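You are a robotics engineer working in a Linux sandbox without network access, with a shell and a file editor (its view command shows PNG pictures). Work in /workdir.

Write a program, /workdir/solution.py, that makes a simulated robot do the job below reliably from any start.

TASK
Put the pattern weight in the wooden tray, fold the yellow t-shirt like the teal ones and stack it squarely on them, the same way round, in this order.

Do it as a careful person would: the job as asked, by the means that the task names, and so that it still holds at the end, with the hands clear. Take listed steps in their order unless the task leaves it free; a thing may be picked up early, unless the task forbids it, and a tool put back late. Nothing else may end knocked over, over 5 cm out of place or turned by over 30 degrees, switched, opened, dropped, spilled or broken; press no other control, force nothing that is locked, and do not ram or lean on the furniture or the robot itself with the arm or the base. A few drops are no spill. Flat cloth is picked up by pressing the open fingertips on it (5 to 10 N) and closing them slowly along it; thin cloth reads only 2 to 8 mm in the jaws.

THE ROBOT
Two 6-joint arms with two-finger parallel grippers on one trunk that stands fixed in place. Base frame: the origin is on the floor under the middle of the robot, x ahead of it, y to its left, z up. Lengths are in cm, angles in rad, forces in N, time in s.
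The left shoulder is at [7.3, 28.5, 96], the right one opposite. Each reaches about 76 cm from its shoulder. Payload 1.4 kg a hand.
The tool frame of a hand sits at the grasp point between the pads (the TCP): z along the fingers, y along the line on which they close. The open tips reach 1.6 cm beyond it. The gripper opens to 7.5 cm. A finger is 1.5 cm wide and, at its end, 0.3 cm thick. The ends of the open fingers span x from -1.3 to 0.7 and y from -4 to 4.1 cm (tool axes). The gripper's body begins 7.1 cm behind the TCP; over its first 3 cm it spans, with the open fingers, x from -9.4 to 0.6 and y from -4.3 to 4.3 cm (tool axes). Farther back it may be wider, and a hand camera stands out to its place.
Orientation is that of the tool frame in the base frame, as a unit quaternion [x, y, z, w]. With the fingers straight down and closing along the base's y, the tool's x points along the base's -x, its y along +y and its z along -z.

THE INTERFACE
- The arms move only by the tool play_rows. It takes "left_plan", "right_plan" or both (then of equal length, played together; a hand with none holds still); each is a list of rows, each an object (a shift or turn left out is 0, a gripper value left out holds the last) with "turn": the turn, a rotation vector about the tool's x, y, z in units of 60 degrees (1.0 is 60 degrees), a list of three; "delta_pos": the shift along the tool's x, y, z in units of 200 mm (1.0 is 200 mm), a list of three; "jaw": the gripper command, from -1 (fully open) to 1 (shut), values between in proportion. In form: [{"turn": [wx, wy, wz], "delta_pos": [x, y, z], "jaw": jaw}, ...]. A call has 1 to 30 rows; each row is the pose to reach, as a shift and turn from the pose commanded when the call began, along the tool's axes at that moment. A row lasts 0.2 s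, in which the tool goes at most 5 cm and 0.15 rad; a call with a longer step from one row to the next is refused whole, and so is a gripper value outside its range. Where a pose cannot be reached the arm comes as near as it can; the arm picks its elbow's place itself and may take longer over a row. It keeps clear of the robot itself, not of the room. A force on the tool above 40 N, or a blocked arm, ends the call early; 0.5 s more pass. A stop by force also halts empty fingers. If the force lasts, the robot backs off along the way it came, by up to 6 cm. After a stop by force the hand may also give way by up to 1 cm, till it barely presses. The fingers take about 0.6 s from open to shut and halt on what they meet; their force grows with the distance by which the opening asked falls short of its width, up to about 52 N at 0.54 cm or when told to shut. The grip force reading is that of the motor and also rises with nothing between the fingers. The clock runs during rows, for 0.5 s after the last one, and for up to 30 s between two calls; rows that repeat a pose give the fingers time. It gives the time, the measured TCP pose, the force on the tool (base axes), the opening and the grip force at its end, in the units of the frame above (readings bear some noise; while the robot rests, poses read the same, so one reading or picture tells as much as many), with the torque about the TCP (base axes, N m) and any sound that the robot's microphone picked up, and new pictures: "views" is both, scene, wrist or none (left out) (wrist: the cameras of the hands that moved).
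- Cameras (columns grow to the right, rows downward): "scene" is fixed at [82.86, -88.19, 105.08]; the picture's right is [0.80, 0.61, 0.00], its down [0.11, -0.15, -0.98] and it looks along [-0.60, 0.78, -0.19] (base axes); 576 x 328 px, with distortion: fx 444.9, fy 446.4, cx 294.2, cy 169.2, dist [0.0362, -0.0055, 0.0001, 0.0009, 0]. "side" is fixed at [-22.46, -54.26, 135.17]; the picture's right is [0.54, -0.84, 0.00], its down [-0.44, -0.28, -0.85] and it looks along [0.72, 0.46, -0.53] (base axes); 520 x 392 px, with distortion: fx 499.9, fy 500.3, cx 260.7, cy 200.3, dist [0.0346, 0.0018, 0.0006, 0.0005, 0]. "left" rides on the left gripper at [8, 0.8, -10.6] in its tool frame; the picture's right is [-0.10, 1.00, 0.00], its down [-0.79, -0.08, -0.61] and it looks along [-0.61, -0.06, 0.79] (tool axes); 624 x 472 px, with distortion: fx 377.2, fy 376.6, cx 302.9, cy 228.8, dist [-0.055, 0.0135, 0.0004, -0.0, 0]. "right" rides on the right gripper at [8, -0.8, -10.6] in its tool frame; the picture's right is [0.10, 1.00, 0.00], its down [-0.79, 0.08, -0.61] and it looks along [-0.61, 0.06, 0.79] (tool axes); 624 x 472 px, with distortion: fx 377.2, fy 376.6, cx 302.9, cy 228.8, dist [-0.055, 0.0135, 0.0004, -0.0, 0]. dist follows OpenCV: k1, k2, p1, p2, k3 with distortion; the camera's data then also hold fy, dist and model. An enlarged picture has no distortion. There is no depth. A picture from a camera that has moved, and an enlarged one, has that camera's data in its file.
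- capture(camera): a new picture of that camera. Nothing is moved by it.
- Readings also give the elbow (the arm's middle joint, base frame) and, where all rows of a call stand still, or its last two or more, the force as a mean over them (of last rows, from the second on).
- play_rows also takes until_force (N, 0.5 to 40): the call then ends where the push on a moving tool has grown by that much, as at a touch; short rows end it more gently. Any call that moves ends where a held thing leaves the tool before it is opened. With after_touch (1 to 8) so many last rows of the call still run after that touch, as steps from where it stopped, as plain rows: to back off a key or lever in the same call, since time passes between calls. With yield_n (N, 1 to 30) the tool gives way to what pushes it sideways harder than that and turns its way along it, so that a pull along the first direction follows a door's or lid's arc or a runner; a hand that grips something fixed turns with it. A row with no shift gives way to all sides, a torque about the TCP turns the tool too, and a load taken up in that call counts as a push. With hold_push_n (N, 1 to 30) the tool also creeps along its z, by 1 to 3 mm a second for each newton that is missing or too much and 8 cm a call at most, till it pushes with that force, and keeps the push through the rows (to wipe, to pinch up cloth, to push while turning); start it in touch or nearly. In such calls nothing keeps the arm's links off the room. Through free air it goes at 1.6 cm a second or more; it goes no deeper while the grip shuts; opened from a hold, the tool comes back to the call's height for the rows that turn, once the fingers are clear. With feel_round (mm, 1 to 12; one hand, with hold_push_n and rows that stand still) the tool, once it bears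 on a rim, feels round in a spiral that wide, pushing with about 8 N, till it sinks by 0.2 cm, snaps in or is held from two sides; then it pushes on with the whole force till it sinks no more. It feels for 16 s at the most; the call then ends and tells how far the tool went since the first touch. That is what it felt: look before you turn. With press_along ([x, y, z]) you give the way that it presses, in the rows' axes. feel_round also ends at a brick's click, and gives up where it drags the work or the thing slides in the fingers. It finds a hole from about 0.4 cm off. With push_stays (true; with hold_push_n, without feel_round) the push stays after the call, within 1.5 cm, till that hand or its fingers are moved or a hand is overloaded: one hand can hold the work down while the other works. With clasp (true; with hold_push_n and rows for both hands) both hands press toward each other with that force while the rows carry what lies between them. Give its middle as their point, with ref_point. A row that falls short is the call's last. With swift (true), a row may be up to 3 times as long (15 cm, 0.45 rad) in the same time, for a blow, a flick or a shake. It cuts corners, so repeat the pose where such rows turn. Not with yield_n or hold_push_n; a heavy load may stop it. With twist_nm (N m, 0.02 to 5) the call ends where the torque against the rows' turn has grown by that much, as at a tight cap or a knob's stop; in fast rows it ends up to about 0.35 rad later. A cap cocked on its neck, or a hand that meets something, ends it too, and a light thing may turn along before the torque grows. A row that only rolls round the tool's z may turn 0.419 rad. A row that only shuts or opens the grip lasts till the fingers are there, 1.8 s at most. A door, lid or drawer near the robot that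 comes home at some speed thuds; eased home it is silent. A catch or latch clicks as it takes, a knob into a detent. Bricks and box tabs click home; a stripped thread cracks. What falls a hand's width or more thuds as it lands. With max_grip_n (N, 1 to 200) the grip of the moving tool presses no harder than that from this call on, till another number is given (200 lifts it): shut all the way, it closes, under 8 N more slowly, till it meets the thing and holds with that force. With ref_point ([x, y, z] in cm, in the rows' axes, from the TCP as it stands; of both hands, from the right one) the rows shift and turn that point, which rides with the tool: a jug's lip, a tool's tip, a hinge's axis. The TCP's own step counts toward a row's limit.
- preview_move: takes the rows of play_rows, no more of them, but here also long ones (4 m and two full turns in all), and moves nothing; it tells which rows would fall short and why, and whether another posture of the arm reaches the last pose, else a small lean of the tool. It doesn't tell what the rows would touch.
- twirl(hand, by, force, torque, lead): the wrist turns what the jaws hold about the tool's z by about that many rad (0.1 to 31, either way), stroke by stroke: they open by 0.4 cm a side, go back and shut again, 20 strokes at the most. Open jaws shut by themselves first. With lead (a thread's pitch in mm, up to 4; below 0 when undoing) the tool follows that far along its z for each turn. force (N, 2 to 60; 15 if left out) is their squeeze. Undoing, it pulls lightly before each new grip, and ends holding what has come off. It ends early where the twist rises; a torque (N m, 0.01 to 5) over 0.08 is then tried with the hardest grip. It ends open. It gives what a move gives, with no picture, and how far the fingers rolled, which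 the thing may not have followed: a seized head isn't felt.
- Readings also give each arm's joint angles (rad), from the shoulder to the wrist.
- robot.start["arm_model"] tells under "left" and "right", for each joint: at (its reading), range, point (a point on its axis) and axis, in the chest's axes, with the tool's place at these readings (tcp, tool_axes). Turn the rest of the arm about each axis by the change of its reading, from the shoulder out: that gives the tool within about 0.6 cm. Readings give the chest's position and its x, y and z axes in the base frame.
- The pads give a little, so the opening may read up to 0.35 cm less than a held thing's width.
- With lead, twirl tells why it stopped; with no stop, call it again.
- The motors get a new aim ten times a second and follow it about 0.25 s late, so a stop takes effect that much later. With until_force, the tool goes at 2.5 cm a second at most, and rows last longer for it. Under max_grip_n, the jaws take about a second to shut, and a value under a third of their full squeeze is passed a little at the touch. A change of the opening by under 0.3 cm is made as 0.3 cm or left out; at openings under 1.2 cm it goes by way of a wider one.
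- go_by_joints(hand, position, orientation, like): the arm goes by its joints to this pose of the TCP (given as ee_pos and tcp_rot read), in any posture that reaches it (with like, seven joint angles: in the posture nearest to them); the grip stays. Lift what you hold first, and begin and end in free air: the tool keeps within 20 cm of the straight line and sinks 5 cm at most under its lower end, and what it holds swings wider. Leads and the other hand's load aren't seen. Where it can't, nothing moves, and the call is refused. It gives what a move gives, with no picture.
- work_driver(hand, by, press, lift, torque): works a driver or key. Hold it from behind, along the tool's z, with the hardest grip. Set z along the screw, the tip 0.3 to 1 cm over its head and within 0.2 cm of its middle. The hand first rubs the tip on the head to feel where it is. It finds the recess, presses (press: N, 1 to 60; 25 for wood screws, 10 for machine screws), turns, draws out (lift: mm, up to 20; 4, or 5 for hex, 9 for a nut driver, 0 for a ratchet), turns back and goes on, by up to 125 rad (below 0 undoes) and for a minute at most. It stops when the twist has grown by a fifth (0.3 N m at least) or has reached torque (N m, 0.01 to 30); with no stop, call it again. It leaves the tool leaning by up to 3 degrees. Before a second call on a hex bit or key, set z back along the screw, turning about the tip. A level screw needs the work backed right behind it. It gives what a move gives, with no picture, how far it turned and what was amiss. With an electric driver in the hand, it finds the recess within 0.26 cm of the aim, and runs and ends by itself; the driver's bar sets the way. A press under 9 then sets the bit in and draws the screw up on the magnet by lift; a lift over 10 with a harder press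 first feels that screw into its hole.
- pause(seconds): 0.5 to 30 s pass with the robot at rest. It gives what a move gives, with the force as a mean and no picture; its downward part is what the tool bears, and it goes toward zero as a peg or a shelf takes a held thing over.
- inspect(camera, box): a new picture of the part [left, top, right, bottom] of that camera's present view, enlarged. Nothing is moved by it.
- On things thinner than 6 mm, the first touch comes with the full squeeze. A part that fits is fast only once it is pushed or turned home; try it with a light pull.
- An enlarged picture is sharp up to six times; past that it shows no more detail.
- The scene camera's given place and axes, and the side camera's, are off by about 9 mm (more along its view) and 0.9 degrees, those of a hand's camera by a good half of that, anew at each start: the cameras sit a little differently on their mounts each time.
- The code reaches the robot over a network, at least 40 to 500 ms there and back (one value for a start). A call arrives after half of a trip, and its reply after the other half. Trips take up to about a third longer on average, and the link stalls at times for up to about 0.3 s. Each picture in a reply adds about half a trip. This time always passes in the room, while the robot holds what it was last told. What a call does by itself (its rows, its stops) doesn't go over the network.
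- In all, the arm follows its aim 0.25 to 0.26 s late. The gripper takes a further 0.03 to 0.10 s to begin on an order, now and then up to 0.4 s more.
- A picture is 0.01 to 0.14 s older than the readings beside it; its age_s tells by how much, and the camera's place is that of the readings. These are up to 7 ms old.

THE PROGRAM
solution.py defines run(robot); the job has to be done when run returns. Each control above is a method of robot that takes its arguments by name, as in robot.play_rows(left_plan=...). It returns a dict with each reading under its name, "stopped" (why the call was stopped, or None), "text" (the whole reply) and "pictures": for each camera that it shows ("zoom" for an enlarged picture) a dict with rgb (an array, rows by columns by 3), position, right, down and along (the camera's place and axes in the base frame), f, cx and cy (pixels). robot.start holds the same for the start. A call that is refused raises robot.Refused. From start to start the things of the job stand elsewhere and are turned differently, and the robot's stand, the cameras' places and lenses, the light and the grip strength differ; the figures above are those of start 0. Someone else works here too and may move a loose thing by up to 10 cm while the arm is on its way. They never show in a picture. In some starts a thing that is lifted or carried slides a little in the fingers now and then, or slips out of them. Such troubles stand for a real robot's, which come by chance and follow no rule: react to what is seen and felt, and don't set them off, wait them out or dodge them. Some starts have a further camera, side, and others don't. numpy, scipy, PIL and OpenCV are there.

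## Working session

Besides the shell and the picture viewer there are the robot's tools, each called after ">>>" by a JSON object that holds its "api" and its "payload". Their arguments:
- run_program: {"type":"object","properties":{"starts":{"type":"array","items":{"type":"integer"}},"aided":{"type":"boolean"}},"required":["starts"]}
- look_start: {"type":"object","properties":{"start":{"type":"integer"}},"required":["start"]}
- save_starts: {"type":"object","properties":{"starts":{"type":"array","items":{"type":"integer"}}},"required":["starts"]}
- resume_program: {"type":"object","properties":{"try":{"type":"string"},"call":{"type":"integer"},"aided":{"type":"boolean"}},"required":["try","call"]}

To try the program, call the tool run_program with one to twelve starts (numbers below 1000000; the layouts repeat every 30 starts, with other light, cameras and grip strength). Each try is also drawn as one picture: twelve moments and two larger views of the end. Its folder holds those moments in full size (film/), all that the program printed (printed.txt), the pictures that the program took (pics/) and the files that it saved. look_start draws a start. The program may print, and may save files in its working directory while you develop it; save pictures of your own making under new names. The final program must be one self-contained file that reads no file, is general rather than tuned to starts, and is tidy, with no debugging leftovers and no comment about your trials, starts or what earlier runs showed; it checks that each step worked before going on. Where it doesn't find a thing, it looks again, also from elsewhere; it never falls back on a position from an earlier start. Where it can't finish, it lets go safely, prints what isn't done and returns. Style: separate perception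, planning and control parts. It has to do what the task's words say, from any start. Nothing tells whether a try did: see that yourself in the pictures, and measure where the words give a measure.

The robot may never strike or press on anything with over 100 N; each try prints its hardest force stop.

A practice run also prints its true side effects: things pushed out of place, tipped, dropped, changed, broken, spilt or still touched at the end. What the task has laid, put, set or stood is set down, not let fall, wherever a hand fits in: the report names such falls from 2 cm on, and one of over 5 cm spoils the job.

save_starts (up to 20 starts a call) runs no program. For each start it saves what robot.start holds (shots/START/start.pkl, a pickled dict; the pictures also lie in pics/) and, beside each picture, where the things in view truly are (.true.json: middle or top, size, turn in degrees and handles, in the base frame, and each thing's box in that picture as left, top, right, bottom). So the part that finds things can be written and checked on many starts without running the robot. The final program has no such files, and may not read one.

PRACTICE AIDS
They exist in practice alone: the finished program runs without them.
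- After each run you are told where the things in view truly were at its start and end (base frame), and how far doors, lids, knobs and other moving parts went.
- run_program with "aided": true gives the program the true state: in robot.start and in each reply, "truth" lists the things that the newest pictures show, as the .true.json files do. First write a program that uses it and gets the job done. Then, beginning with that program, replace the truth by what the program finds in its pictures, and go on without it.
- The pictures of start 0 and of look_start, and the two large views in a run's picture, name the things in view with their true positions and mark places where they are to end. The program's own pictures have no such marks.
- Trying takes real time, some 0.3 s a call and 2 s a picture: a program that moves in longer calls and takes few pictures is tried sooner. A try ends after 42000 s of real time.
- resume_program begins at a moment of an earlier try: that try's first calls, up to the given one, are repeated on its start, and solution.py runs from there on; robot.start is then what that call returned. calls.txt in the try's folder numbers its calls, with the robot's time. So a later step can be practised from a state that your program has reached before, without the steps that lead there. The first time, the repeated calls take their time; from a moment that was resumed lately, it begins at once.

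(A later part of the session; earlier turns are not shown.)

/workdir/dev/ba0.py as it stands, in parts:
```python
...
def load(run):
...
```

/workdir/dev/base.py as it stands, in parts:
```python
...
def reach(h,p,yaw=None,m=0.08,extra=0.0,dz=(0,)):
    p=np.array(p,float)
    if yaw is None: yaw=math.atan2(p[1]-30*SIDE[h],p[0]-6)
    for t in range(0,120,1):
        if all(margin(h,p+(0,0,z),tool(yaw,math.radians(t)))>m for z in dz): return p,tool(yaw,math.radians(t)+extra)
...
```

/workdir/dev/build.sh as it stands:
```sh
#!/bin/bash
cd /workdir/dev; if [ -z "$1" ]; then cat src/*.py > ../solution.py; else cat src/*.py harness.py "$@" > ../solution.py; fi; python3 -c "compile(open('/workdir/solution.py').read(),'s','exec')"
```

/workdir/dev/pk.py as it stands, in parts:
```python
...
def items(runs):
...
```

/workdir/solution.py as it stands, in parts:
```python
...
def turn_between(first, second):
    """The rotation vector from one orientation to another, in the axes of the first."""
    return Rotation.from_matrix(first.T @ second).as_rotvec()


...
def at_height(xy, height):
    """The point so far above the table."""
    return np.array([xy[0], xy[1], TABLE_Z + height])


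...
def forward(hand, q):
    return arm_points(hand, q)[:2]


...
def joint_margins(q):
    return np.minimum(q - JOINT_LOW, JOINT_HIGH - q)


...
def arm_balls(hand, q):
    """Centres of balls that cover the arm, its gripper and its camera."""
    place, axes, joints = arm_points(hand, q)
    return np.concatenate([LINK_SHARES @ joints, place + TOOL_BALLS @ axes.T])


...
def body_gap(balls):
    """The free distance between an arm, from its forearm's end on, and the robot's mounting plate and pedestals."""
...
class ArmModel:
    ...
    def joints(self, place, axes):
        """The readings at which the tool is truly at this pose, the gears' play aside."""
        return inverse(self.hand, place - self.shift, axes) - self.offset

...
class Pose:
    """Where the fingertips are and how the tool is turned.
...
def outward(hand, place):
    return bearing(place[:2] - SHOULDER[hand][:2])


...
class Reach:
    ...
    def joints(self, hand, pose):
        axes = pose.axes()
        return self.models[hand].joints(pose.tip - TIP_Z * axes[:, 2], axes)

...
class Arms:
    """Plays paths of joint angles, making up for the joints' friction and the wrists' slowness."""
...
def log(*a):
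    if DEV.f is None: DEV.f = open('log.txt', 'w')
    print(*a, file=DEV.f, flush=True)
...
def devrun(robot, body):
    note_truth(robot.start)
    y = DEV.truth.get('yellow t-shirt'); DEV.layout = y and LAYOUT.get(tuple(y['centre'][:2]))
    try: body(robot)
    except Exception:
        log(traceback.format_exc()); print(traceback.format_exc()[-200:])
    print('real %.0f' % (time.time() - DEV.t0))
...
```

```bash
cd /workdir/dev && cat src/e_shirt.py src/f_shirt.py src/g_hands.py
```

```text
# ======================================================================================
# Perception: how the shirt lies
# ======================================================================================

class Pattern:
    """The flat t-shirt: x runs from the hem's middle to the collar, y across."""
    LENGTH, HALF_WIDTH = 38.5, 13.5
    HEM, ARMPIT, CUFF, SLEEVE_TIP, SHOULDER, NECK = np.array(
        [(0, HALF_WIDTH), (22.8, HALF_WIDTH), (22.3, 17.6), (29.0, 21.3), (34.7, 11.0), (LENGTH, 3.8)])
    SCALE, ORIGIN = 4, np.array([-25.0, -45.0])

    def __init__(self):
        half = np.array([self.HEM, self.ARMPIT, self.CUFF, self.SLEEVE_TIP, self.SHOULDER, self.NECK])
        self.outline = np.vstack([half, half[::-1] * (1, -1)])
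        mask = np.zeros((85 * self.SCALE, 90 * self.SCALE), np.uint8)
        cv2.fillPoly(mask, [np.round((self.outline - self.ORIGIN)[:, ::-1] * self.SCALE).astype(np.int32)], 1)
        beyond = (ndimage.distance_transform_edt(1 - mask) - ndimage.distance_transform_edt(mask)) / self.SCALE
        slope = np.dstack(np.gradient(ndimage.gaussian_filter(beyond, 1.5)))
        self.field = np.dstack([beyond, slope / (np.linalg.norm(slope, axis=-1, keepdims=True) + 1e-6)])

    def lookup(self, points):
        """For points in the pattern's frame: how far outside its outline, and the outline's normal."""
        cells = np.clip(np.round((points - self.ORIGIN) * self.SCALE).astype(int), 0, np.array(self.field.shape[:2]) - 1)
        found = self.field[cells[..., 0], cells[..., 1]]
        return found[..., 0], found[..., 1:]

    def agreement(self, points, normals):
        """How well outline points follow the pattern's; those inside it may be folds and cost nothing."""
        beyond, own = self.lookup(points)
        along = np.clip((own * normals).sum(-1), 0, 1) ** 6
        return np.exp(-beyond ** 2 / 1.6) * along - 0.3 * np.clip(beyond - 0.7, 0, 4)

    def fit(self, patch, angles=np.radians(np.arange(0, 360, 6))):
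        """The frame in which the pattern best explains a patch of cloth, and the length of outline that it explains."""
        points, normals = patch.rim(1.0)
        middle = np.array([0.55 * self.LENGTH, 0.0])

        def best_of(angles, centre, offsets):
            grid = np.array(list(itertools.product(offsets, repeat=2)))
            results = []
            for angle in angles:
                frame = Frame(centre, angle)
                scores = self.agreement(frame.local(points) + middle - grid[:, None], normals @ rot_z(angle)[:2, :2]).sum(1)
                results.append((scores.max(), angle, frame.world(grid[scores.argmax()])))
            return sorted(results, key=lambda result: -result[0])

        rough = best_of(angles, patch.middle, np.arange(-9, 9.1, 1.0))[:4]
        fine = [best_of(angle + np.radians(np.arange(-4, 5)), centre, np.arange(-1.25, 1.3, 0.25))[0] for _, angle, centre in rough]
        score, angle, centre = max(fine, key=lambda result: result[0])
        return Frame(Frame(centre, angle).world(-middle), angle), score


PATTERN = Pattern()


def far_corners(patch):
    """Two points of a heap that stick out and lie far apart, the sharper one first."""
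    points, _ = patch.rim(0.5)
    kernel = disc(3.5 * patch.chart.scale)
    sharp = 0.5 - patch.chart.sample(cv2.filter2D(patch.mask.astype(np.float32), -1, kernel / kernel.sum()), points)
    score = np.linalg.norm(points[:, None] - points, axis=-1) + 25 * (sharp[:, None] + sharp)
    return points[sorted(np.unravel_index(score.argmax(), score.shape), key=lambda k: -sharp[k])]


def end_corners(patch, angle):
    """The two corners of the straightest edge that faces about this way, the left one first."""
    points, normals = patch.rim(0.5)
    edges = []
    for turn in np.radians(np.arange(-45, 46, 3)):
        behind = (points @ heading(angle + turn)).max() - points @ heading(angle + turn)
        support = np.exp(-(behind / 1.6) ** 2) * np.clip(normals @ heading(angle + turn), 0, 1) ** 4
        edges.append((support.sum() * math.cos(0.8 * turn), angle + turn))
    local = Frame(patch.middle, max(edges)[1]).local(points)
    behind = local[:, 0].max() - local[:, 0]
    return points[[np.argmax(side * local[:, 1] - 0.9 * behind - np.maximum(behind - 5, 0)) for side in (1, -1)]]


def find_neckline(views, top, height, width):
    """Looks for the dark arc of a front neckline near a frame on a shirt's top edge that points out of the collar.

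    The arc is so wide a line. Gives how dark it is, and the frame that fits it best.
    """
    chart = TableMap(views, Frame(top.world((-4, 0)), top.angle), (20, 20), 8, height)
    shifts = np.array(list(itertools.product(np.arange(-2.5, 2.6, 0.25), repeat=2)))
    turns = np.radians([-12, 0, 12])
    arc = np.array([[(-0.5, 0) - headings(np.radians(np.arange(-70, 71, 5))) * (np.array([6.2, 5.0]) + beside) @ rot_z(turn)[:2, :2].T
                     for beside in (-width, 0, width)] for turn in turns])
    places = top.world(shifts[:, None, None, None] + arc)
    results = []
    for layer, weight in zip(chart.layers, chart.weights):
        light = chart.sample(ndimage.gaussian_filter(layer[..., 2], width * chart.scale / 4), places)
        clear = chart.sample((weight > 0) & ~is_bare(layer), places).min(2) > 0.9
        darker = np.minimum(light[:, :, 0], light[:, :, 2]) - light[:, :, 1]
        scores = (np.clip(darker, -0.05, 0.08) * clear).mean(-1)
        shift, turn = np.unravel_index(scores.argmax(), scores.shape)
        results.append((scores.max(), Frame(top.world(shifts[shift]), top.angle + turns[turn])))
    return max(results, key=lambda result: result[0])


class Lie:
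    """How the shirt lies: its patch, the pattern's frame on it, and the length of outline that the pattern explains."""
    BODY = np.array(list(itertools.product(np.arange(1.5, 33, 1.5), np.arange(-11, 11.1, 1.0))))
    MIDDLE = np.array(list(itertools.product(np.arange(4, 32, 0.5), np.arange(-10, 10.1, 0.25))))
    NECKLINE = 0.042

    def __init__(self, patch, frame, score=0.0):
        self.patch, self.frame, self.score = patch, frame, score
        self.along, self.across = heading(frame.angle), heading(frame.angle + math.pi / 2)

    @classmethod
    def fitted(cls, patch, expected):
        """With its collar in about the expected direction, unless another fits much better."""
        fits = [PATTERN.fit(patch, expected + np.radians(np.arange(*turns, 6))) for turns in ((-48, 49), (54, 307))]
        return cls(patch, *fits[int(fits[1][1] > fits[0][1] + 12)])

    def centred(self):
        """With the frame moved to the middle of the hem and between the shoulders, once the sides are folded in."""
        middle = np.median([self.extent(1, x, x + 2)[1] - self.extent(-1, x, x + 2)[1] for x in range(16, 35, 2)]) / 2
        hem = self.patch.exit(self.frame.world((12, middle)), -self.along, 20)
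        return Lie(self.patch, Frame(hem, self.frame.angle))

    def cover(self):
        """The share of the pattern's body on which there is cloth."""
        return float((self.patch.distance(self.frame.world(self.BODY)) < 0).mean())

    def creases(self):
        """The share of the body on which narrow shades show creases."""
        chart, places = self.patch.chart, self.frame.world(self.MIDDLE)
        shades, weights = [], []
        for layer, weight in zip(chart.layers, chart.weights):
            fine, coarse = (ndimage.gaussian_filter(layer[..., 2], width * chart.scale) for width in (0.25, 0.9))
            shades.append(np.abs(chart.sample(fine - coarse, places)))
            weights.append(chart.sample(weight * ndimage.minimum_filter(weight > 0, 4 * chart.scale), places))
        return float((weighted_median(np.array(shades), np.array(weights)) > 0.05).mean())

    def extent(self, side, first, last):
        """The outermost point on one side within a stretch of the pattern's length, as its x and its distance from the middle."""
        local = self.frame.local(self.patch.outline) * (1, side)
        return local[np.argmax(local[:, 1] - 100 * ((local[:, 0] < first) | (local[:, 0] > last)))]

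    def neckline(self):
        top = Frame(self.frame.world((PATTERN.LENGTH, 0)), self.frame.angle)
        return find_neckline(self.patch.chart.views, top, 0.6, 0.5)[0]

    def is_face_up(self):
        return self.neckline() > self.NECKLINE

    def corner(self, start, end, side, reach, inset):
        """From a place of the pattern on toward one end of the cloth and then toward one side, keeping so far inside."""
        place = self.patch.exit(self.frame.world(start), end * self.along, 24) - inset[0] * end * self.along
        return self.patch.exit(place, side * self.across, reach) - inset[1] * side * self.across

    def hem_corner(self, side, inset=(1.2, 1.6)):
        return self.corner((19, 10.5 * side), -1, side, 7, inset)

    def shoulder(self, side):
        return self.corner((26, 9.5 * side), 1, side, 3.5, (1.3, 1.6))


def collar_darkness(views, box, height):
    """How plainly a neckline shows at the front end of a folded shirt."""
    return find_neckline(views, Frame(box.frame.world((PILE_SIZE[0] / 2 - 0.3, 0)), box.frame.angle), height, 0.8)[0]


def turned_to_collar(views, outline, height, expected):
    """The box of a folded shirt, pointing to the end where its collar shows; in doubt, in the expected direction."""
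    boxes = [square_up(outline, expected + quarter * math.pi / 2) for quarter in range(4)]
    return max(boxes, key=lambda box: collar_darkness(views, box, height) + 0.008 * math.cos(box.frame.angle - expected))


class Packet:
    """The folded shirt: its patch, and its box, which points to the collar."""
    SIZE = np.array([19.5, 17.8])

    def __init__(self, patch, angle):
        self.patch, self.box = patch, square_up(patch.outline, angle)

    def flaws(self):
        """How far it is off in size, in squareness and by what sticks out, as shares of what a neat fold allows."""
        outline = self.patch.outline
        return np.array([*np.abs(self.box.size - self.SIZE) / 2.5, (1 - self.patch.area / self.box.size.prod()) / 0.2,
                         fit_box(outline).distance(outline).max() / 2.2])

    def collar_flaw(self):
        """How faintly the collar shows, or how far off the middle, as a share of what a neat fold allows."""
        chart, frame = self.patch.chart, self.box.frame
        top = Frame(frame.world((self.box.size[0] / 2 - 0.3, 0)), frame.angle)
        darkness, neck = find_neckline(chart.views, top, chart.height + 0.5, 0.5)
        return max(1.9 - darkness / 0.04, abs(frame.local(neck.origin)[1]) / 2.4)

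    def misfit(self, pile):
        """How far its edges lie within or beyond those of the pile, as a share of what a neat stack allows."""
        low, high = np.percentile(pile.local(self.patch.outline), [2, 98], axis=0)
        beyond = np.array([-low, high]) - self.SIZE / 2
        return max(beyond.max() / 2.0, -beyond.min() / 2.5)


# ======================================================================================
# Planning: holding and laying cloth
# ======================================================================================

def workable(reach, poses):
    """Whether the hands can press on the table in these poses and rise from there."""
    return bool(poses) and all(reach.settle(shifted(poses, height * UP), Reach.LEVEL, poses) for height in (-1.2, 10))


def pinch_poses(reach, places, closing, slack):
    """Poses that pinch at a place per hand and close along a direction, as far as the slack lets them turn; or None."""
    options = []
    for tilt in (0.0, 0.3, 0.6):
        wanted = {}
        for hand, place in places.items():
            turn = np.clip(closing_yaw(hand, place, closing) - outward(hand, place), -slack, slack)
            wanted[hand] = Pose(at_height(place, 0.0), outward(hand, place) + turn, tilt)
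        poses = reach.settle(wanted, Reach.LEVEL)
        if workable(reach, poses):
            flaw = 8 * max(max(abs(pose.lean) for pose in poses.values()) - 0.06, 0) + max(4.5 - reach.gap(poses), 0)
            if flaw == 0:
                return poses
            options.append((flaw + tilt, poses))
    return min(options, key=lambda option: option[0])[1] if options else None


def single_pinch(reach, place, closing):
    """The pose of the hand that best closes along a direction at this place."""
    options = []
    for hand in HANDS:
        poses = reach.settle({hand: Pose(at_height(place, 0.0), closing_yaw(hand, place, closing))}, Reach.LEVEL)
        if workable(reach, poses) and abs(poses[hand].lean) < 0.1:
            askew = abs(wrap(poses[hand].yaw + math.pi / 2 - closing, math.pi))
            options.append((2 * askew + abs(poses[hand].tilt) + 0.02 * reach_distance(hand, place), poses))
    if not options:
        raise Blocked('the cloth is out of reach')
    return min(options, key=lambda option: option[0])[1]


def edge_pinches(reach, places, closing):
    """Poses that pinch side by side and both close along a direction."""
    for turned in (None, *HANDS):
        wanted = {}
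        for hand, place in places.items():
            yaw = closing + SIDE[hand] * math.pi / (2 if hand == turned else -2)
            wanted[hand] = Pose(at_height(place, 0), outward(hand, place) + wrap(yaw - outward(hand, place)), -0.2 if hand == turned else 0.3)
        poses = reach.settle(wanted, np.array([4.0, 0.7, 8.0]))
        if poses and max(abs(poses[hand].yaw - wanted[hand].yaw) for hand in HANDS) < 0.6:
            return poses
    raise Blocked('the edge of the cloth is out of reach')


def pair_frame(places):
    """The frame midway between a place per hand, turned so that the left hand's lies to its left."""
    left, right = places['left'][:2], places['right'][:2]
    return Frame((left + right) / 2, wrap(bearing(left - right) - math.pi / 2))


def uncrossed(places):
    """Two places shared out so that the arms need not cross."""
    return dict(zip(HANDS, sorted(places, key=lambda place: -place[1])))


class Span:
    """Two hands that hold an edge of cloth between them, each turned to that edge about as it was at the pinch."""

    def __init__(self, poses):
        self.frame = pair_frame({hand: pose.tip for hand, pose in poses.items()})
        self.width = length(poses['left'].tip - poses['right'].tip)
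        self.turns = {hand: np.clip(wrap(pose.yaw - self.frame.angle), -0.5, 0.5) for hand, pose in poses.items()}

    def at(self, frame, along, height):
        lean = np.clip((26 - self.width) / 40, 0, 0.25)
        return {hand: Pose(at_height(frame.world((along, SIDE[hand] * self.width / 2)), height),
                           frame.angle + self.turns[hand], 0.15, SIDE[hand] * lean) for hand in HANDS}

    def loosely_at(self, frame, height):
        """The same places, with the fingers pointing away from their shoulders."""
        return {hand: Pose(pose.tip, outward(hand, pose.tip), 0.3) for hand, pose in self.at(frame, 0, height).items()}

    def limit(self, reach, frame, distances, height, slant):
        """The first of these distances along the frame at which the hands can be without slanting more than this."""
        for along in distances:
            poses = reach.settle(self.at(frame, along, height))
            if poses and max(pose.slant() for pose in poses.values()) < slant:
                return along
        raise Blocked('there is no room to lay the cloth')


def between(first, second, share):
    return Frame(first.origin + share * (second.origin - first.origin), first.angle + share * wrap(second.angle - first.angle))


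def carry_over(poses, goals, profile, end_height, lean=0.0):
    """Stations that carry pinched cloth to a goal per hand; the profile gives shares of the way and heights."""
    stations = []
    for share, rise in profile:
        stations.append({})
        for hand, pose in poses.items():
            way = goals[hand] - pose.tip[:2]
            back = share * lean * (unit(way) @ heading(pose.yaw + math.pi / 2))
            stations[-1][hand] = Pose(at_height(pose.tip[:2] + share * way, rise + share * end_height), pose.yaw, pose.tilt, pose.lean - back)
    return stations


def arc_profile(height):
    return [((1 - math.cos(angle)) / 2, height * math.sin(angle)) for angle in np.linspace(0, math.pi, 9)[1:]]


def roll_profile(height):
    return [(share, height * rise) for share, rise in ((0.03, 0.3), (0.12, 0.7), (0.25, 1), (0.75, 1), (0.9, 0.6), (1, 0))]


class ClothHands:
    """Pinches, stretches and releases cloth."""
    PRESS, LEAST_HELD, MOST_HELD = 1.0, 0.06, 2.5

    def __init__(self, arms):
        self.arms = arms

    def holding(self):
        return [hand for hand in HANDS if self.LEAST_HELD < self.arms.opening(hand) < self.MOST_HELD]

    def pinch(self, poses, opening, toward, rise=7.0, drawn=0.0):
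        """Take the cloth at these poses, and give those in which it is held.

        A hand that misses tries again a little toward a place; drawn moves the hands that way as they shut.
        """
        arms, poses = self.arms, dict(poses)
        arms.rest([hand for hand in HANDS if hand not in poses])
        arms.go(shifted(poses, rise * UP), opening, settle=1)
        inward = {hand: np.append(unit(toward[hand] - pose.tip[:2]), 0) for hand, pose in poses.items()}
        heights = [0.75 * rise, 0.3 * rise + 0.8, 1.2, 0.7, 0.1, -self.PRESS / 2, -self.PRESS, -self.PRESS]
        shares = [0.2, 0.4, 0.6, 0.8, 1, 1, 1] if drawn else [0.5, 1, 1, 1]
        for _ in range(5):
            arms.follow([shifted(poses, height * UP) for height in heights], stiffness=Reach.LEVEL)
            arms.follow([{hand: pose.moved(share * drawn * inward[hand] - (self.PRESS + 0.2 * (i % 2 == 0)) * UP) for hand, pose in poses.items()}
                         for i, share in enumerate(shares)], [opening * (1 - share) for share in shares[:shares.index(1) + 1]], Reach.LEVEL)
            empty = set(poses) - set(self.holding())
            if not empty:
                return {hand: pose.moved(drawn * inward[hand]) for hand, pose in poses.items()}
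            self.release(list(poses), opening, rise)
            poses.update({hand: poses[hand].moved(opening / 5 * inward[hand]) for hand in empty})
        raise Blocked('a hand has not caught the cloth')

    def carry(self, stations, speed, **options):
        self.arms.glide(stations, speed, **options)
        if set(stations[0]) - set(self.holding()):
            raise Blocked('the cloth has left a hand')

    def release(self, hands, opening, rise=10.0):
        self.arms.jaws(hands, opening)
        self.arms.shift(hands, rise * UP, 30)

    def stretch(self, span, frame, along, height):
        """Draw the hands apart until the cloth between them is taut, and keep that width."""
        for _ in range(8):
            measured = length(self.arms.tip('left') - self.arms.tip('right'))
            if span.width - measured > 1.2:
                break
            span.width += 3.5
            self.carry([span.at(frame, along, height)], 20)
        span.width = measured + 0.3

    def gather(self, place, base, middle, spot):
        """Lift the cloth with one hand, at a place that lies so high, and lower it onto a spot."""
        hand = min(HANDS, key=lambda hand: reach_distance(hand, place))
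        poses = shifted(single_pinch(self.arms.reach, place, outward(hand, place) + math.pi / 2), base * UP)
        poses = self.pinch(poses, 4.0, dict.fromkeys(poses, middle), 10.0)
        self.carry([shifted(poses, 12 * UP)], 20)
        self.lower(*poses, spot, 30.0)
        self.release(list(poses), 4.0)

    def lower(self, hand, spot, height):
        self.arms.go({hand: Pose(at_height(spot, height), outward(hand, spot), 0.3)})
        self.arms.glide([{hand: Pose(at_height(spot, 5), outward(hand, spot))}])

    def put_down(self, spot):
        """After a mishap: lower what is still held, onto this spot if it hangs, and let go."""
        arms = self.arms
        hanging = [hand for hand in self.holding() if arms.tip(hand)[2] > TABLE_Z + 8]
        if hanging:
            hand = min(hanging, key=lambda hand: reach_distance(hand, spot))
            with contextlib.suppress(Blocked):
                arms.let_go([other_hand(hand)])
                arms.rest([other_hand(hand)])
                self.lower(hand, spot, min(arms.tip(hand)[2] - TABLE_Z, 30.0))
        arms.let_go()
```

```bash
cd /workdir/dev && cat src/g_ctrl.py; cat y7.py; cat harness.py; cat src/a_head.py
```

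```text
# ======================================================================================
# Control: moving the arms
# ======================================================================================

class Arms:
    """Plays paths of joint angles, making up for the joints' friction and the wrists' slowness."""
    FRICTION = np.radians([0.38, 1.2, 1.0, 0.9, 0.68, 0.6])
    LEAD = np.array([0.0, 0.0, 0.0, 0.8, 0.6, 0.7])
    HARMLESS = (1.2, 0.1)

    def __init__(self, robot):
        self.robot, self.reply = robot, robot.start
        self.reach = Reach({hand: ArmModel(hand) for hand in HANDS})
        self.q = {hand: read_joints(self.reply, hand) for hand in HANDS}
        self.aim, self.sent, self.pose, self.adrift = {}, {}, {}, set()
        self.way = {hand: np.zeros(6) for hand in HANDS}
        self.drive = {hand: np.zeros(6) for hand in HANDS}
        self.friction = {hand: self.FRICTION.copy() for hand in HANDS}
        for hand in HANDS:
            self.restart(hand)

    def take(self, reply):
        self.reply = reply
        for hand in HANDS:
            q = read_joints(reply, hand)
            self.way[hand] = np.clip(self.way[hand] + (q - self.q[hand]) / 0.01, -1, 1)
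            self.q[hand] = q

    def restart(self, hand):
        """Go on from the measured pose, as the commanded one is known only roughly."""
        self.aim[hand], self.sent[hand], self.drive[hand] = self.q[hand], forward(hand, self.q[hand]), np.zeros(6)
        self.pose[hand] = self.reach.pose(hand, self.q[hand])
        self.adrift.add(hand)

    def anchor(self, hand):
        """In free air, make the robot's commanded pose the one that is assumed here."""
        place, axes = self.sent[hand]
        try:
            self.take(self.robot.go_by_joints(hand=hand, position=place.tolist(), like=as_read(hand, self.aim[hand]),
                                              orientation=Rotation.from_matrix(axes).as_quat().tolist()))
        except self.robot.Refused:
            return
        if self.reply['stopped']:
            self.restart(hand)
        else:
            self.adrift.discard(hand)

    def unlock(self, hand):
        """Bring back an elbow that has swung through its straight position."""
        self.aim[hand] = self.q[hand] + (JOINT_LOW[2] + 0.3 - self.q[hand][2]) * np.array([0, -0.6, 1, -0.4, 0, 0])
        self.sent[hand] = forward(hand, self.aim[hand])
        self.anchor(hand)

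    def tip(self, hand):
        place, axes = self.reach.models[hand].tool(self.q[hand], self.way[hand])
        return place + TIP_Z * axes[:, 2]

    def opening(self, hand):
        return self.reply[hand + '_gripper_width']

    def commands(self, hand, path, gaps):
        """The joint angles to ask for so that the arm follows this path; they lead it only where there is room."""
        before, asked = self.aim[hand], []
        drive = self.drive[hand]
        for q, after, gap in zip(path, path[1:] + path[-1:], gaps):
            drive = np.clip(drive + (q - before) / 0.005, -1, 1)
            most = np.clip(min(gap - 2.5, body_gap(arm_balls(hand, q))) / 25, 0, 0.2)
            wanted = q + drive * self.friction[hand] + self.LEAD * np.clip(after - q, -most, most)
            asked.append(np.clip(wanted, JOINT_LOW - (0, 0, 0.1, 0, 0, 0) + 0.01, JOINT_HIGH - 0.01))
            before = q
        self.aim[hand], self.drive[hand] = path[-1], drive
        return asked

    def play(self, paths, openings=None, settle=0, **options):
        """Follow a list of joint angles per hand, one for each row; openings gives the jaws' gap per row."""
        paths = {hand: list(path) + [path[-1]] * settle for hand, path in paths.items()}
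        gaps = gaps_along(self.aim, paths)
        if min(gaps) < min(0.0, arm_gap(self.aim) - 0.5):
            raise Blocked('the arms would meet')
        asked = {hand: [forward(hand, q) for q in self.commands(hand, path, gaps)] for hand, path in paths.items()}
        rows, before = [], {hand: self.sent[hand] for hand in paths}
        for i in range(len(next(iter(paths.values())))):
            steps = {hand: (asked[hand][i][0] - before[hand][0], turn_between(before[hand][1], asked[hand][i][1])) for hand in paths}
            parts = max(max(math.ceil(length(shift) / 14.5), math.ceil(length(turn) / 0.43), 1) for shift, turn in steps.values())
            for share in np.arange(1, parts + 1) / parts:
                poses = {hand: (before[hand][0] + share * shift, before[hand][1] @ rot_vec(share * turn))
                         for hand, (shift, turn) in steps.items()}
                rows.append((poses, openings[i] if openings and i < len(openings) else None))
            before = rows[-1][0]
        for first in range(0, len(rows), 30):
            last = first + 30 >= len(rows)
            self.send(rows[first:first + 30], {key: value for key, value in options.items() if last or key != 'views'})

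    def send(self, rows, options):
        plans = {}
        for hand in rows[0][0]:
            place, axes = self.sent[hand]
            plan = plans[hand + '_plan'] = []
            for poses, opening in rows:
                plan.append({'delta_pos': ((poses[hand][0] - place) @ axes / 20).tolist(),
                             'turn': (turn_between(axes, poses[hand][1]) / (math.pi / 3)).tolist()})
                if opening is not None:
                    plan[-1]['jaw'] = 1 - 2 * float(opening) / JAW_OPEN
        self.take(self.robot.play_rows(**plans, swift=True, **options))
        self.sent.update(rows[-1][0])
        stopped = self.reply['stopped']
        shortfalls = np.array(re.findall(r'short by ([\d.]+) cm and ([\d.]+) rad', self.reply['text']), float).reshape(-1, 2)
        for hand in [hand for hand in rows[0][0] if self.q[hand][2] < STRAIGHT_ELBOW]:
            self.unlock(hand)
        if stopped or (shortfalls > self.HARMLESS).any():
            for hand in rows[0][0]:
                self.restart(hand)
            raise Blocked(stopped or 'a pose is out of reach')
        if len(shortfalls):
            self.adrift.update(rows[0][0])

    def learn_friction(self):
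        """After a long move that has settled: shift the friction estimates by part of what is left over."""
        for hand in HANDS:
            left_over = (self.aim[hand] - self.q[hand]) * np.trunc(self.drive[hand])
            self.friction[hand] = np.clip(self.friction[hand] + 0.25 * np.clip(left_over, -0.008, 0.008),
                                          0.4 * self.FRICTION, 1.8 * self.FRICTION)

    def travel(self, goals, opening=None, clearance=10.0, **options):
        """Go through free air to these joint angles, one arm after the other where they would meet."""
        orders = [[goals]] + [[{hand: goals[hand]} for hand in order] for order in itertools.permutations(goals)]
        plans = []
        for order in orders:
            now, legs, gap = dict(self.aim), [], 1.5
            for leg in order:
                legs.append(joint_path(now, leg, clearance))
                gap = min(gap, *gaps_along(now, legs[-1]))
                now.update(leg)
            plans.append((gap, legs))
        for paths in max(plans, key=lambda plan: plan[0])[1]:
            self.play(paths, [opening], **options)

    def go(self, poses, opening=None, **options):
        """Travel to these poses."""
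        poses = self.reach.track([poses], Reach.LOOSE, poses)[0]
        self.travel({hand: self.reach.joints(hand, pose) for hand, pose in poses.items()}, opening, **options)
        self.pose.update(poses)

    def poses(self, hands):
        return {hand: self.pose[hand] for hand in hands}

    def follow(self, rows, openings=None, stiffness=Reach.LOOSE, **options):
        """Pass through poses per hand, one for each row, as nearly in their orientation as the arms can."""
        track = self.reach.track(rows, stiffness, self.poses(rows[0]))
        self.play({hand: [self.reach.joints(hand, poses[hand]) for poses in track] for hand in rows[0]}, openings, **options)
        self.pose.update(track[-1])

    def glide(self, stations, speed=20.0, opening=None, **options):
        """Pass smoothly through these stations."""
        self.follow(rows_through([self.poses(stations[0]), *stations], speed), [opening], **options)

    def shift(self, hands, shift, speed=20.0, **options):
        self.glide([shifted(self.poses(hands), shift)], speed, **options)

    def jaws(self, hands, opening, **options):
        self.play({hand: [self.aim[hand]] for hand in hands}, [opening], **options)

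    def rest(self, hands=HANDS, opening=JAW_OPEN):
        goals = {hand: REST[hand] for hand in hands}
        goals = {hand: q for hand, q in goals.items() if length(q - self.aim[hand]) > 0.02}
        if goals:
            self.travel(goals, opening)
        for hand in self.adrift.intersection(hands):
            self.anchor(hand)

    def let_go(self, hands=HANDS):
        """Open these hands and raise those that are down at the table, by whichever way is free."""
        self.jaws(hands, JAW_OPEN, settle=1)
        for aside in (0.0, 3.0, 6.0):
            for hand in [hand for hand in hands if self.tip(hand)[2] < TABLE_Z + 10]:
                pose = self.pose[hand] = self.reach.pose(hand, self.aim[hand])
                freed = Pose(pose.tip + aside * np.array([0.5, 0.5 * SIDE[hand], 0.7]), pose.yaw, pose.tilt - aside / 30, pose.lean)
                with contextlib.suppress(Blocked):
                    self.glide([{hand: freed}, {hand: freed.moved(12 * UP)}], 20 - 2 * aside)
        if self.adrift.intersection(hands):
            self.rest(hands)

    def view(self, hand):
        return View(hand, self.reply['pictures'][hand], self.q[hand], self.way[hand], self.q[other_hand(hand)])
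def fakery(b, robot):
    if b.weight is None: log('NO WEIGHT'); b.weight = np.array(DEV.truth['pattern weight']['centre'][:2])
    WeightStep(b).move_on(); b.weight = b.tray.frame.origin
    robot.weight = False; ClothHands.stretch = lambda *a: None; ClothHands.holding = lambda s: HANDS
    b.site = choose_site(b.table, [b.tray, b.pile]); b.keep_clear(True); F = Frame(b.site.world((38.5, 0)), b.site.angle + math.pi)
    S = SpreadStep(b); S.lay_again(Lie.fitted(b.see_cloth(b.cloth.middle, 18, 3), F.angle), None, 0); S.hands.gather(b.cloth.middle, 0, S.middle, S.middle); S.hands.put_down(S.middle)
    SpreadStep.run = lambda s: (robot.paint(F.world(PATTERN.outline)), Lie.fitted(b.see_cloth(b.site.world((19, 0)), 26, 5), F.angle))[1]
    _t, _r = FoldStep.tuck_in, FoldStep.roll_collar
    FoldStep.tuck_in = lambda s, l: (robot.paint(F.world([(0, 13), (14, 9), (36, 8.5), (38.5, 4), (38.5, -4), (36, -8.5), (0, -9)])), _t(s, l))[1]
    FoldStep.roll_collar = lambda s, l: (_r(s, l), robot.paint(F.world([(-0.8, 8.7), (18.8, 8.7), (18.8, -8.7), (-0.8, -8.7)])))
    def fp(s, g, *a): b.pile = Box(g, PILE_SIZE + 2); s.loaded and robot.paint(b.pile.corners())
    PileMover.look = fp; _d = StackStep.lay_on
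    StackStep.lay_on = lambda s, p: (_d(s, p), robot.paint(b.pile.corners()))
def body(robot):
    if dry(robot):
        WeightStep.run = lambda s: fakery(s.bench, robot); WeightStep.is_done = lambda s: True; Packet.collar_flaw = lambda s: 0
    _run(robot)
def run(robot): devrun(robot, body)


# ---- development harness (not part of the final program) ----
import pickle, time, traceback, json, os
np.set_printoptions(precision=1, suppress=True, linewidth=200)
LAYOUT={(52.6, -12.9): 0, (48.0, -8.1): 1, (53.7, -11.4): 2, (51.2, -7.0): 3, (35.7, 31.7): 4, (57.3, -4.3): 5, (55.1, 7.0): 6, (35.6, -0.3): 7, (41.2, -18.2): 8, (35.4, -7.8): 9, (40.2, -7.5): 10, (46.4, -7.7): 11, (52.1, -7.2): 12, (56.8, -6.1): 13, (49.8, -4.9): 14, (41.9, -11.3): 15, (46.1, -3.0): 16, (47.7, -18.1): 17, (53.0, -20.6): 18, (45.9, -5.0): 19, (39.4, -9.4): 20, (48.7, 0.9): 21, (49.3, -9.4): 22, (35.7, 27.2): 23, (43.2, -4.5): 24, (53.9, -4.4): 25, (51.4, -0.3): 26, (59.3, 6.5): 27, (56.9, -11.8): 28, (60.3, -8.5): 29}
class DEV:
    f = None; t0 = time.time(); n = 0; truth = {}; nchart = 0; bench = None; tag = ''
def log(*a):
    if DEV.f is None: DEV.f = open('log.txt', 'w')
    print(*a, file=DEV.f, flush=True)
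def note_truth(r):
    for t in r.get('truth') or []:
        if 'centre' in t: DEV.truth[t['name'] + ('0' if 'teal' in t['name'] and t['centre'][2] < 76 else '')] = t
def rgb_of(t):
    g = t[..., 2]; return np.clip(np.exp(np.stack([g - t[..., 1], g, g + t[..., 0]], -1)) * 190 - 8, 0, 255).astype(np.uint8)
def caller():
    st = [f.name for f in traceback.extract_stack()]
    skip = {'caller', 'call', 'send', 'play', 'run', 'take', '<module>', '_run_code', '_run_module_as_main', 'main', '_take', '<lambda>', 'devrun'}
    return '/'.join([s for s in st if s not in skip][-3:])
_take = Arms.take
def take(self, r):
    ts = self.reply['time_s']; _take(self, r); DEV.n += 1; note_truth(r); s = ''
    for h in HANDS:
        if h in getattr(DEV, 'moved', HANDS):
            p, R = self.reach.models[h].tool(self.aim[h], 0); p = p + TIP_Z * R[:, 2]
            s += f" |{h[0]} {self.tip(h) - (0, 0, 74)} e{self.tip(h) - p} F{np.round(r[h + '_ft_force']).astype(int)} w{r[h + '_gripper_width']:.2f}"
    if len(getattr(DEV, 'moved', HANDS)) == 2: s += ' g%.0f' % arm_gap(self.q)
    extra = [l for l in r['text'].split('\n') if any(w in l for w in ('out of reach', 'leant', 'sound', 'heard'))]
    log(f"{DEV.n} t{r['time_s']:.0f} +{r['time_s'] - ts:.1f} R{time.time() - DEV.t0:.0f} {caller()}{s}", r['stopped'] or '', *extra)
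Arms.take = take
_send = Arms.send
def send(self, rows, options):
    DEV.moved = list(rows[0][0]); _send(self, rows, options)
Arms.send = send
def slim(v):
    return dict(hand=v.hand, q=v.q, way=v.way, other_q=v.other_q, jpg=cv2.imencode('.png', v.rgb)[1], lens=v.lens, dist=v.dist, mount=v.mount, place=v.place, axes=v.axes, free=np.packbits(v.free) if v.free is not None else None)
def dump_chart(ch, tag):
    DEV.nchart += 1; name = f'ch{DEV.nchart:02d}_{tag}'
    cv2.imwrite(name + '.png', rgb_of(ch.tones))
    pickle.dump(dict(views=[slim(v) for v in ch.views], frame=(ch.frame.origin, ch.frame.angle), shape=ch.shape, scale=ch.scale, height=ch.height, truth=dict(DEV.truth), call=DEV.n, whites=DEV.bench.eyes.whites), open(name + '.pkl', 'wb'))
    log('CHART', name, 'call', DEV.n)
_settle = Bench.settle_in
def settle_in(self, views):
    DEV.bench = self
    pickle.dump([slim(v) for v in views], open('survey.pkl', 'wb'))
    r = _settle(self, views)
    if r: log("MISSING", r); return r
    cv2.imwrite('survey.png', rgb_of(self.cloth.chart.tones))
    log('misfit', self.eyes.misfit, 'friction', [np.degrees(f).round(2).tolist() for f in self.arms.friction.values()], 'options', len(self.viewpoints.options))
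    log('weight', self.weight, DEV.truth.get('pattern weight', {}).get('centre'), 'tray', self.tray, 'table', self.table)
Bench.settle_in = settle_in
def devrun(robot, body):
    note_truth(robot.start)
    y = DEV.truth.get('yellow t-shirt'); DEV.layout = y and LAYOUT.get(tuple(y['centre'][:2]))
    try: body(robot)
    except Exception:
        log(traceback.format_exc()); print(traceback.format_exc()[-200:])
    print('real %.0f' % (time.time() - DEV.t0))
def dry(robot): return type(robot).__name__ == 'Fake'
def shirt_truth():
    t = DEV.truth.get('yellow t-shirt'); return t and (t['lies_open'], round(t['top_z'] - 74, 1))
def restore(robot):
    import base64, zlib
    S = pickle.loads(zlib.decompress(base64.b64decode(STATE))); b = DEV.bench = Bench(robot); e = b.eyes = Eyes.__new__(Eyes); e.__dict__.update(S['eyes'])
    e.models = {h: ArmModel(h) for h in HANDS}
    for h, f in zip(HANDS, S['friction']): e.models[h].__dict__.update(S['models'][h]); b.arms.friction[h] = f
    b.reach = b.arms.reach = Reach(e.models); b.table = Frame(*S['table']); b.tray, b.pile = (Box(Frame(*S[k][:2]), S[k][2]) for k in ('tray', 'pile'))
    b.weight = b.tray.frame.origin; b.viewpoints = Viewpoints(e, b.has_room)
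    for h in HANDS:
        b.arms.restart(h); b.arms.anchor(h)
    return b
def snap(tag, centre=(46, -2), half=26, cam='scene'):
    robot = DEV.bench.arms.robot
    if dry(robot): return
    if not hasattr(DEV, 'cam'): DEV.cam = robot.capture(camera=cam)['pictures'][cam]; DEV.ns = 0
    c = DEV.cam; d = at_height(centre, 4) - c['position']; z = d @ c['along']; u, v = c['cx'] + c['f'] * (d @ c['right']) / z, c['cy'] + c['f'] * (d @ c['down']) / z; r = c['f'] * half / z
    H, W = c['rgb'].shape[:2]
    rep = robot.inspect(camera=cam, box=[int(max(u - r, 0)), int(max(v - 0.55 * r, 0)), int(min(u + r, W - 1)), int(min(v + 0.55 * r, H - 1))])
    DEV.ns += 1; cv2.imwrite(f'sn{DEV.ns:02d}_{tag}.png', rep['pictures']['zoom']['rgb'][..., ::-1])
def face_truth():
    t = DEV.truth.get('yellow t-shirt'); return t and 'own_corners' in t and round(cv2.contourArea(np.array(t['own_corners'], np.float32)[:, :2].copy(), True))
def teal():
    return ' '.join('%s(%.1f %.1f %.0f)' % (k[-1], *t['centre'][:2], t['yaw'] + 90) for k, t in sorted(DEV.truth.items()) if 'teal' in k)
def show(p): return {h[0]: (q.tip[:2], np.degrees(q.angles()).round().astype(int)) for h, q in p.items()}
_see = Bench.see_cloth
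def see_cloth(self, *a, **k):
    c = _see(self, *a, **k); dump_chart(c.chart, traceback.extract_stack()[-2].name[:5]); log('LOOK', shirt_truth(), face_truth(), 'area', round(c.area)); return c
Bench.see_cloth = see_cloth
_pinch = ClothHands.pinch
def pinch(self, poses, *a, **k):
    log('PINCH', show(poses)); json.dump([p.tip[:2].tolist() for p in poses.values()], open(f'mk{DEV.nchart:02d}_{DEV.n}.json', 'w')); return _pinch(self, poses, *a, **k)
ClothHands.pinch = pinch
_binit = Blocked.__init__
def binit(self, *a): log('BLOCKED', *a, caller()); _binit(self, *a)
Blocked.__init__ = binit
_plan = Pusher.plan
def plan(self, start, miss, *a):
    p = _plan(self, start, miss, *a); log('PLAN', start.origin, round(math.degrees(start.angle)), 'miss %.1f' % miss(state_of(start)), [(s.hand[0] + 'DRAW' * int(s.on_top), float(s.quarter), float(s.offset), float(s.distance)) for s in p[:1]], len(p)); return p
Pusher.plan = plan
_ready = SpreadStep.is_ready
def is_ready(self, lie, pat):
    r = _ready(self, lie, pat); log('LIE', r, lie.frame.origin, round(math.degrees(lie.frame.angle)), round(lie.score), round(lie.cover(), 2), 'cr %.3f nk %.3f' % (lie.creases(), lie.neckline()), [lie.extent(s, 21, 29) for s in (1, -1)]); return r
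SpreadStep.is_ready = is_ready
def profile(lie):
    L = lie.frame.local(lie.patch.outline); out = []
    for x in (2, 6, 12, 18, 22, 26, 30, 33, 35):
        m = np.abs(L[:, 0] - x) < 0.4; out.append('%d:%.1f/%.1f' % (x, -L[m, 1].min(), L[m, 1].max()) if m.any() else '')
    log('PROFILE', L[:, 0].min().round(1), L[:, 0].max().round(1), *out)
_roll = FoldStep.roll_collar
def roll_collar(self, strip): profile(strip); return _roll(self, strip)
FoldStep.roll_collar = roll_collar
_draw = StackStep.lay_on
def draw_on(self, packet): log('PACKET', DEV.n, packet.frame.origin, round(math.degrees(packet.frame.angle)), packet.size, 'PILE', self.bench.pile.frame.origin, round(math.degrees(self.bench.pile.frame.angle)), self.bench.pile.size, teal()); return _draw(self, packet)
StackStep.lay_on = draw_on
def yellow():
    t = DEV.truth.get('yellow t-shirt'); return t and 'Y(%.1f %.1f %.1f) %s' % (*t['centre'], t.get('size'))
_fp = PileMover.look
def look(self, *a):
    _fp(self, *a); p = self.bench.pile; log('PILE', p.frame.origin, round(math.degrees(p.frame.angle)), p.size, teal())
PileMover.look = look
_chart = Bench.chart
def chart(self, *a, **k): DEV.chart = _chart(self, *a, **k); return DEV.chart
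Bench.chart = chart
_fl = Packet.flaws
def flaws(self):
    r = _fl(self); b = self.box; nk = find_neckline(self.patch.chart.views, Frame(b.frame.world((b.size[0] / 2 - 0.3, 0)), b.frame.angle), self.patch.chart.height + 0.5, 0.5)
    log('FLAWS', b.size, '%.2f %.2f %.2f %.2f' % tuple(r), 'neck %.3f' % nk[0], b.frame.local(nk[1].origin)); return r
Packet.flaws = flaws
_mf = Packet.misfit
def misfit(self, pile):
    r = _mf(self, pile); log('STACK %.2f' % r, *np.percentile(pile.local(self.patch.outline), [2, 98], axis=0).T, round(math.degrees(wrap(self.box.frame.angle - pile.angle)))); return r
Packet.misfit = misfit
_fr = FoldStep.run
def fold_run(self, lie): log('MARK flat', DEV.n); return _fr(self, lie)
FoldStep.run = fold_run
_ti = FoldStep.turn_in
def turn_in(self, lie, side, st, arc): log('TURN', side, lie.extent(side, *st)); return _ti(self, lie, side, st, arc)
FoldStep.turn_in = turn_in
_sw = FoldStep.sweep
def sweep(self, strip, along, w): log('SWEEP', along, np.array(list(w.values()))); return _sw(self, strip, along, w)
FoldStep.sweep = sweep
_push = PileMover.push
def push(self, hand, rows):
    try: return _push(self, hand, rows)
    except Blocked:
        snap('stop', self.bench.pile.frame.origin, 20); cv2.imwrite(f'sn99_{DEV.n}.png', self.arms.robot.capture(camera=hand)['pictures'][hand]['rgb'][..., ::-1]); raise
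PileMover.push = push
_cf = Packet.collar_flaw
def cf(self): r = _cf(self); log('COLLAR %.2f' % r); return r
Packet.collar_flaw = cf
_run = run
_cs = choose_site
def choose_site(table, obs):
    s = _cs(table, obs); log('SITE', s.origin, round(math.degrees(s.angle)), 'table', table.origin, round(math.degrees(table.angle)), [(b.frame.origin, round(math.degrees(b.frame.angle)), b.size) for b in obs]); return s
"""Put the pattern weight in its tray, fold the yellow t-shirt and stack it on the teal ones.

Parts: geometry, perception (calibration, table map, things, shirt), planning, control and the job.
Lengths are in cm, angles in rad, and places in the robot's base frame.
"""
import contextlib
import functools
import itertools
import math
import re
from dataclasses import dataclass

import cv2
import numpy as np
from scipy import interpolate, ndimage, optimize, sparse
from scipy.spatial.transform import Rotation

HANDS = ('left', 'right')
SIDE = {'left': 1.0, 'right': -1.0}
TABLE_Z = 74.0
UP = np.array([0.0, 0.0, 1.0])
```

```bash
cd /workdir; ls; ls shots | head -40; python3 - <<'E'
import json,glob
for s in (4,23,17):
    for f in glob.glob(f'/workdir/shots/{s}/pics/*scene*.true.json'):
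        d=json.load(open(f))
        L=d if isinstance(d,list) else d.get('things',d)
        for t in L: print(s,{k:v for k,v in t.items() if k in('name','centre','size','yaw','top_z')})
E
ls dev | tr '\n' ' '
```

```text
dev
pics
runs
shots
solution.py
start0
tmp
0
1
10
11
12
13
14
15
16
17
18
19
2
20
21
22
23
24
25
26
27
28
29
3
4
5
6
7
8
9
4 {'name': 'pattern weight', 'centre': [56.9, 30.9, 75.8], 'size': [4.8, 4.8, 3.6], 'yaw': -5.0}
4 {'name': 'wooden tray', 'size': [10.6, 17.6], 'yaw': 135.0}
4 {'name': 'yellow t-shirt', 'centre': [35.7, 31.7, 76.4], 'top_z': 81.0}
4 {'name': 'wooden tray', 'centre': [15.9, 47.7, 75.1], 'size': [12.0, 19.0, 2.2], 'yaw': -45.0}
23 {'name': 'pattern weight', 'centre': [34.7, 9.2, 75.8], 'size': [4.8, 4.8, 3.6], 'yaw': 147.0}
23 {'name': 'wooden tray', 'size': [10.6, 17.6], 'yaw': 135.0}
23 {'name': 'yellow t-shirt', 'centre': [35.7, 27.2, 76.4], 'top_z': 81.0}
23 {'name': 'wooden tray', 'centre': [15.9, 47.7, 75.1], 'size': [12.0, 19.0, 2.2], 'yaw': -45.0}
17 {'name': 'pattern weight', 'centre': [33.3, -19.8, 75.8], 'size': [4.8, 4.8, 3.6], 'yaw': -114.0}
17 {'name': 'wooden tray', 'size': [10.6, 17.6], 'yaw': 45.0}
17 {'name': 'yellow t-shirt', 'centre': [47.7, -18.1, 76.4], 'top_z': 81.0}
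17 {'name': 'folded teal t-shirt', 'centre': [27.6, -53.8, 77.0], 'size': [18.0, 19.9, 2.0], 'yaw': -96.0}
17 {'name': 'folded teal t-shirt', 'centre': [27.6, -53.7, 75.0], 'size': [18.0, 19.9, 2.0], 'yaw': -99.0}
17 {'name': 'wooden tray', 'centre': [65.4, 1.8, 75.1], 'size': [12.0, 19.0, 2.2], 'yaw': -135.0}
a1.py a2.py a3.py ba0.py ba1.py ba2.py ba3.py base.py build.sh c.sh c1.py c2.py c3.py c4.py chk.py dg.py dg.sh dry.sh e1.py e2.py e3.py e4.py ed.py fake.py harness.py kin0.py l1.py l2.py l3.py lab.sh lab0.py lab1.py lay.py lays.py ld.py lib.py mf.py mg.py mh.py mkstate.py mm.py mont.py ms.py mt.py ortho.py p1.py p2.py pk.py rep.sh show.py src src_v1 src_v2 src_v3 src_v4 src_v5 src_v6 st st.py sv.py sv0.py sv1.py t0.py t1.py t10.py t11.py t12.py t13.py t14.py t15.py t16.py t17.py t18.py t19.py t2.py t20.py t21.py t22.py t23.py t24.py t25.py t26.py t27.py t28.py t3.py t4.py t5.py t6.py t7.py t8.py t9.py v1.py x1.py x2.py x3.py x4.py x5.py x6.py x7.py y1.py y2.py y3.py y4.py y5.py y6.py y7.py 
```

```bash
cd /workdir/dev && cp ../solution.py fallback_037.py && cat > p3.py <<'E'
def body(robot):
    arms = Arms(robot); reach = arms.reach; hand = 'left'
    place, axes = arms.sent[hand]
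    def row(pose):
        q = reach.joints(hand, pose); p, R = forward(hand, q)
        return {'delta_pos': ((p - place) @ axes / 20).tolist(), 'turn': (turn_between(axes, R) / (math.pi / 3)).tolist()}, q
    n = 0
    for xy in [(13, 44.8), (15.9, 47.7), (17.3, 49.1), (18.7, 50.5), (20.1, 51.9), (22, 46), (22, 42), (24, 38), (12, 52), (8, 55)]:
        out = []
        for tilt in (-0.4, -0.2, 0, 0.2, 0.4):
            for h in (1.0,):
                up, _ = row(Pose(at_height((30, 55), 20), outward(hand, np.array((30, 55))), 0.0))
                up2, _ = row(Pose(at_height(xy, 20), outward(hand, np.array(xy)), tilt))
                r, q = row(Pose(at_height(xy, h), outward(hand, np.array(xy)), tilt))
                try: t = robot.preview_move(left_plan=[up, up2, r])['text']
                except robot.Refused as e: t = 'REF ' + str(e)
                log(xy, tilt, h, 'gap %.1f jm %.2f' % (body_gap(arm_balls(hand, q)), joint_margins(q).min()), t[:260].replace('\n', ' | '))
def run(robot): devrun(robot, body)
E
./build.sh p3.py
```

```text
(no output)
```

>>> {"api": "run_program", "payload": {"starts": [34], "aided": true}}

```text
start 34: the program ran to its end; ended at 6 s after 50 calls; force stops 0; side effects: none; picture: runs/038_start34/film.png
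truly, at the start (base frame, cm): pattern weight middle [56.9, 30.9, 75.8], turned -5.0 degrees; wooden tray top [15.9, 47.7, 74.5], turned 135.0 degrees; yellow t-shirt middle [35.7, 31.7, 76.4], its own corners (two of the hem, then the upper outer ends) [[33.0, 31.0, 74.2], [27.2, 29.0, 74.3], [27.2, 31.2, 74.4], [42.1, 34.9, 74.1]], the middle of its top edge [25.0, 37.2, 74.2], 26% lying open; wooden tray middle [15.9, 47.7, 75.1], turned -45.0 degrees
truly, at the end (base frame, cm): pattern weight middle [56.9, 30.9, 75.8], turned -5.0 degrees; wooden tray top [15.9, 47.7, 74.5], turned 135.0 degrees; yellow t-shirt middle [35.7, 31.7, 76.4], its own corners (two of the hem, then the upper outer ends) [[33.0, 31.0, 74.2], [27.2, 29.0, 74.3], [27.2, 31.2, 74.4], [42.1, 34.9, 74.1]], the middle of its top edge [25.0, 37.2, 74.2], 26% lying open; wooden tray middle [15.9, 47.7, 75.1], turned -45.0 degrees
real 6
```

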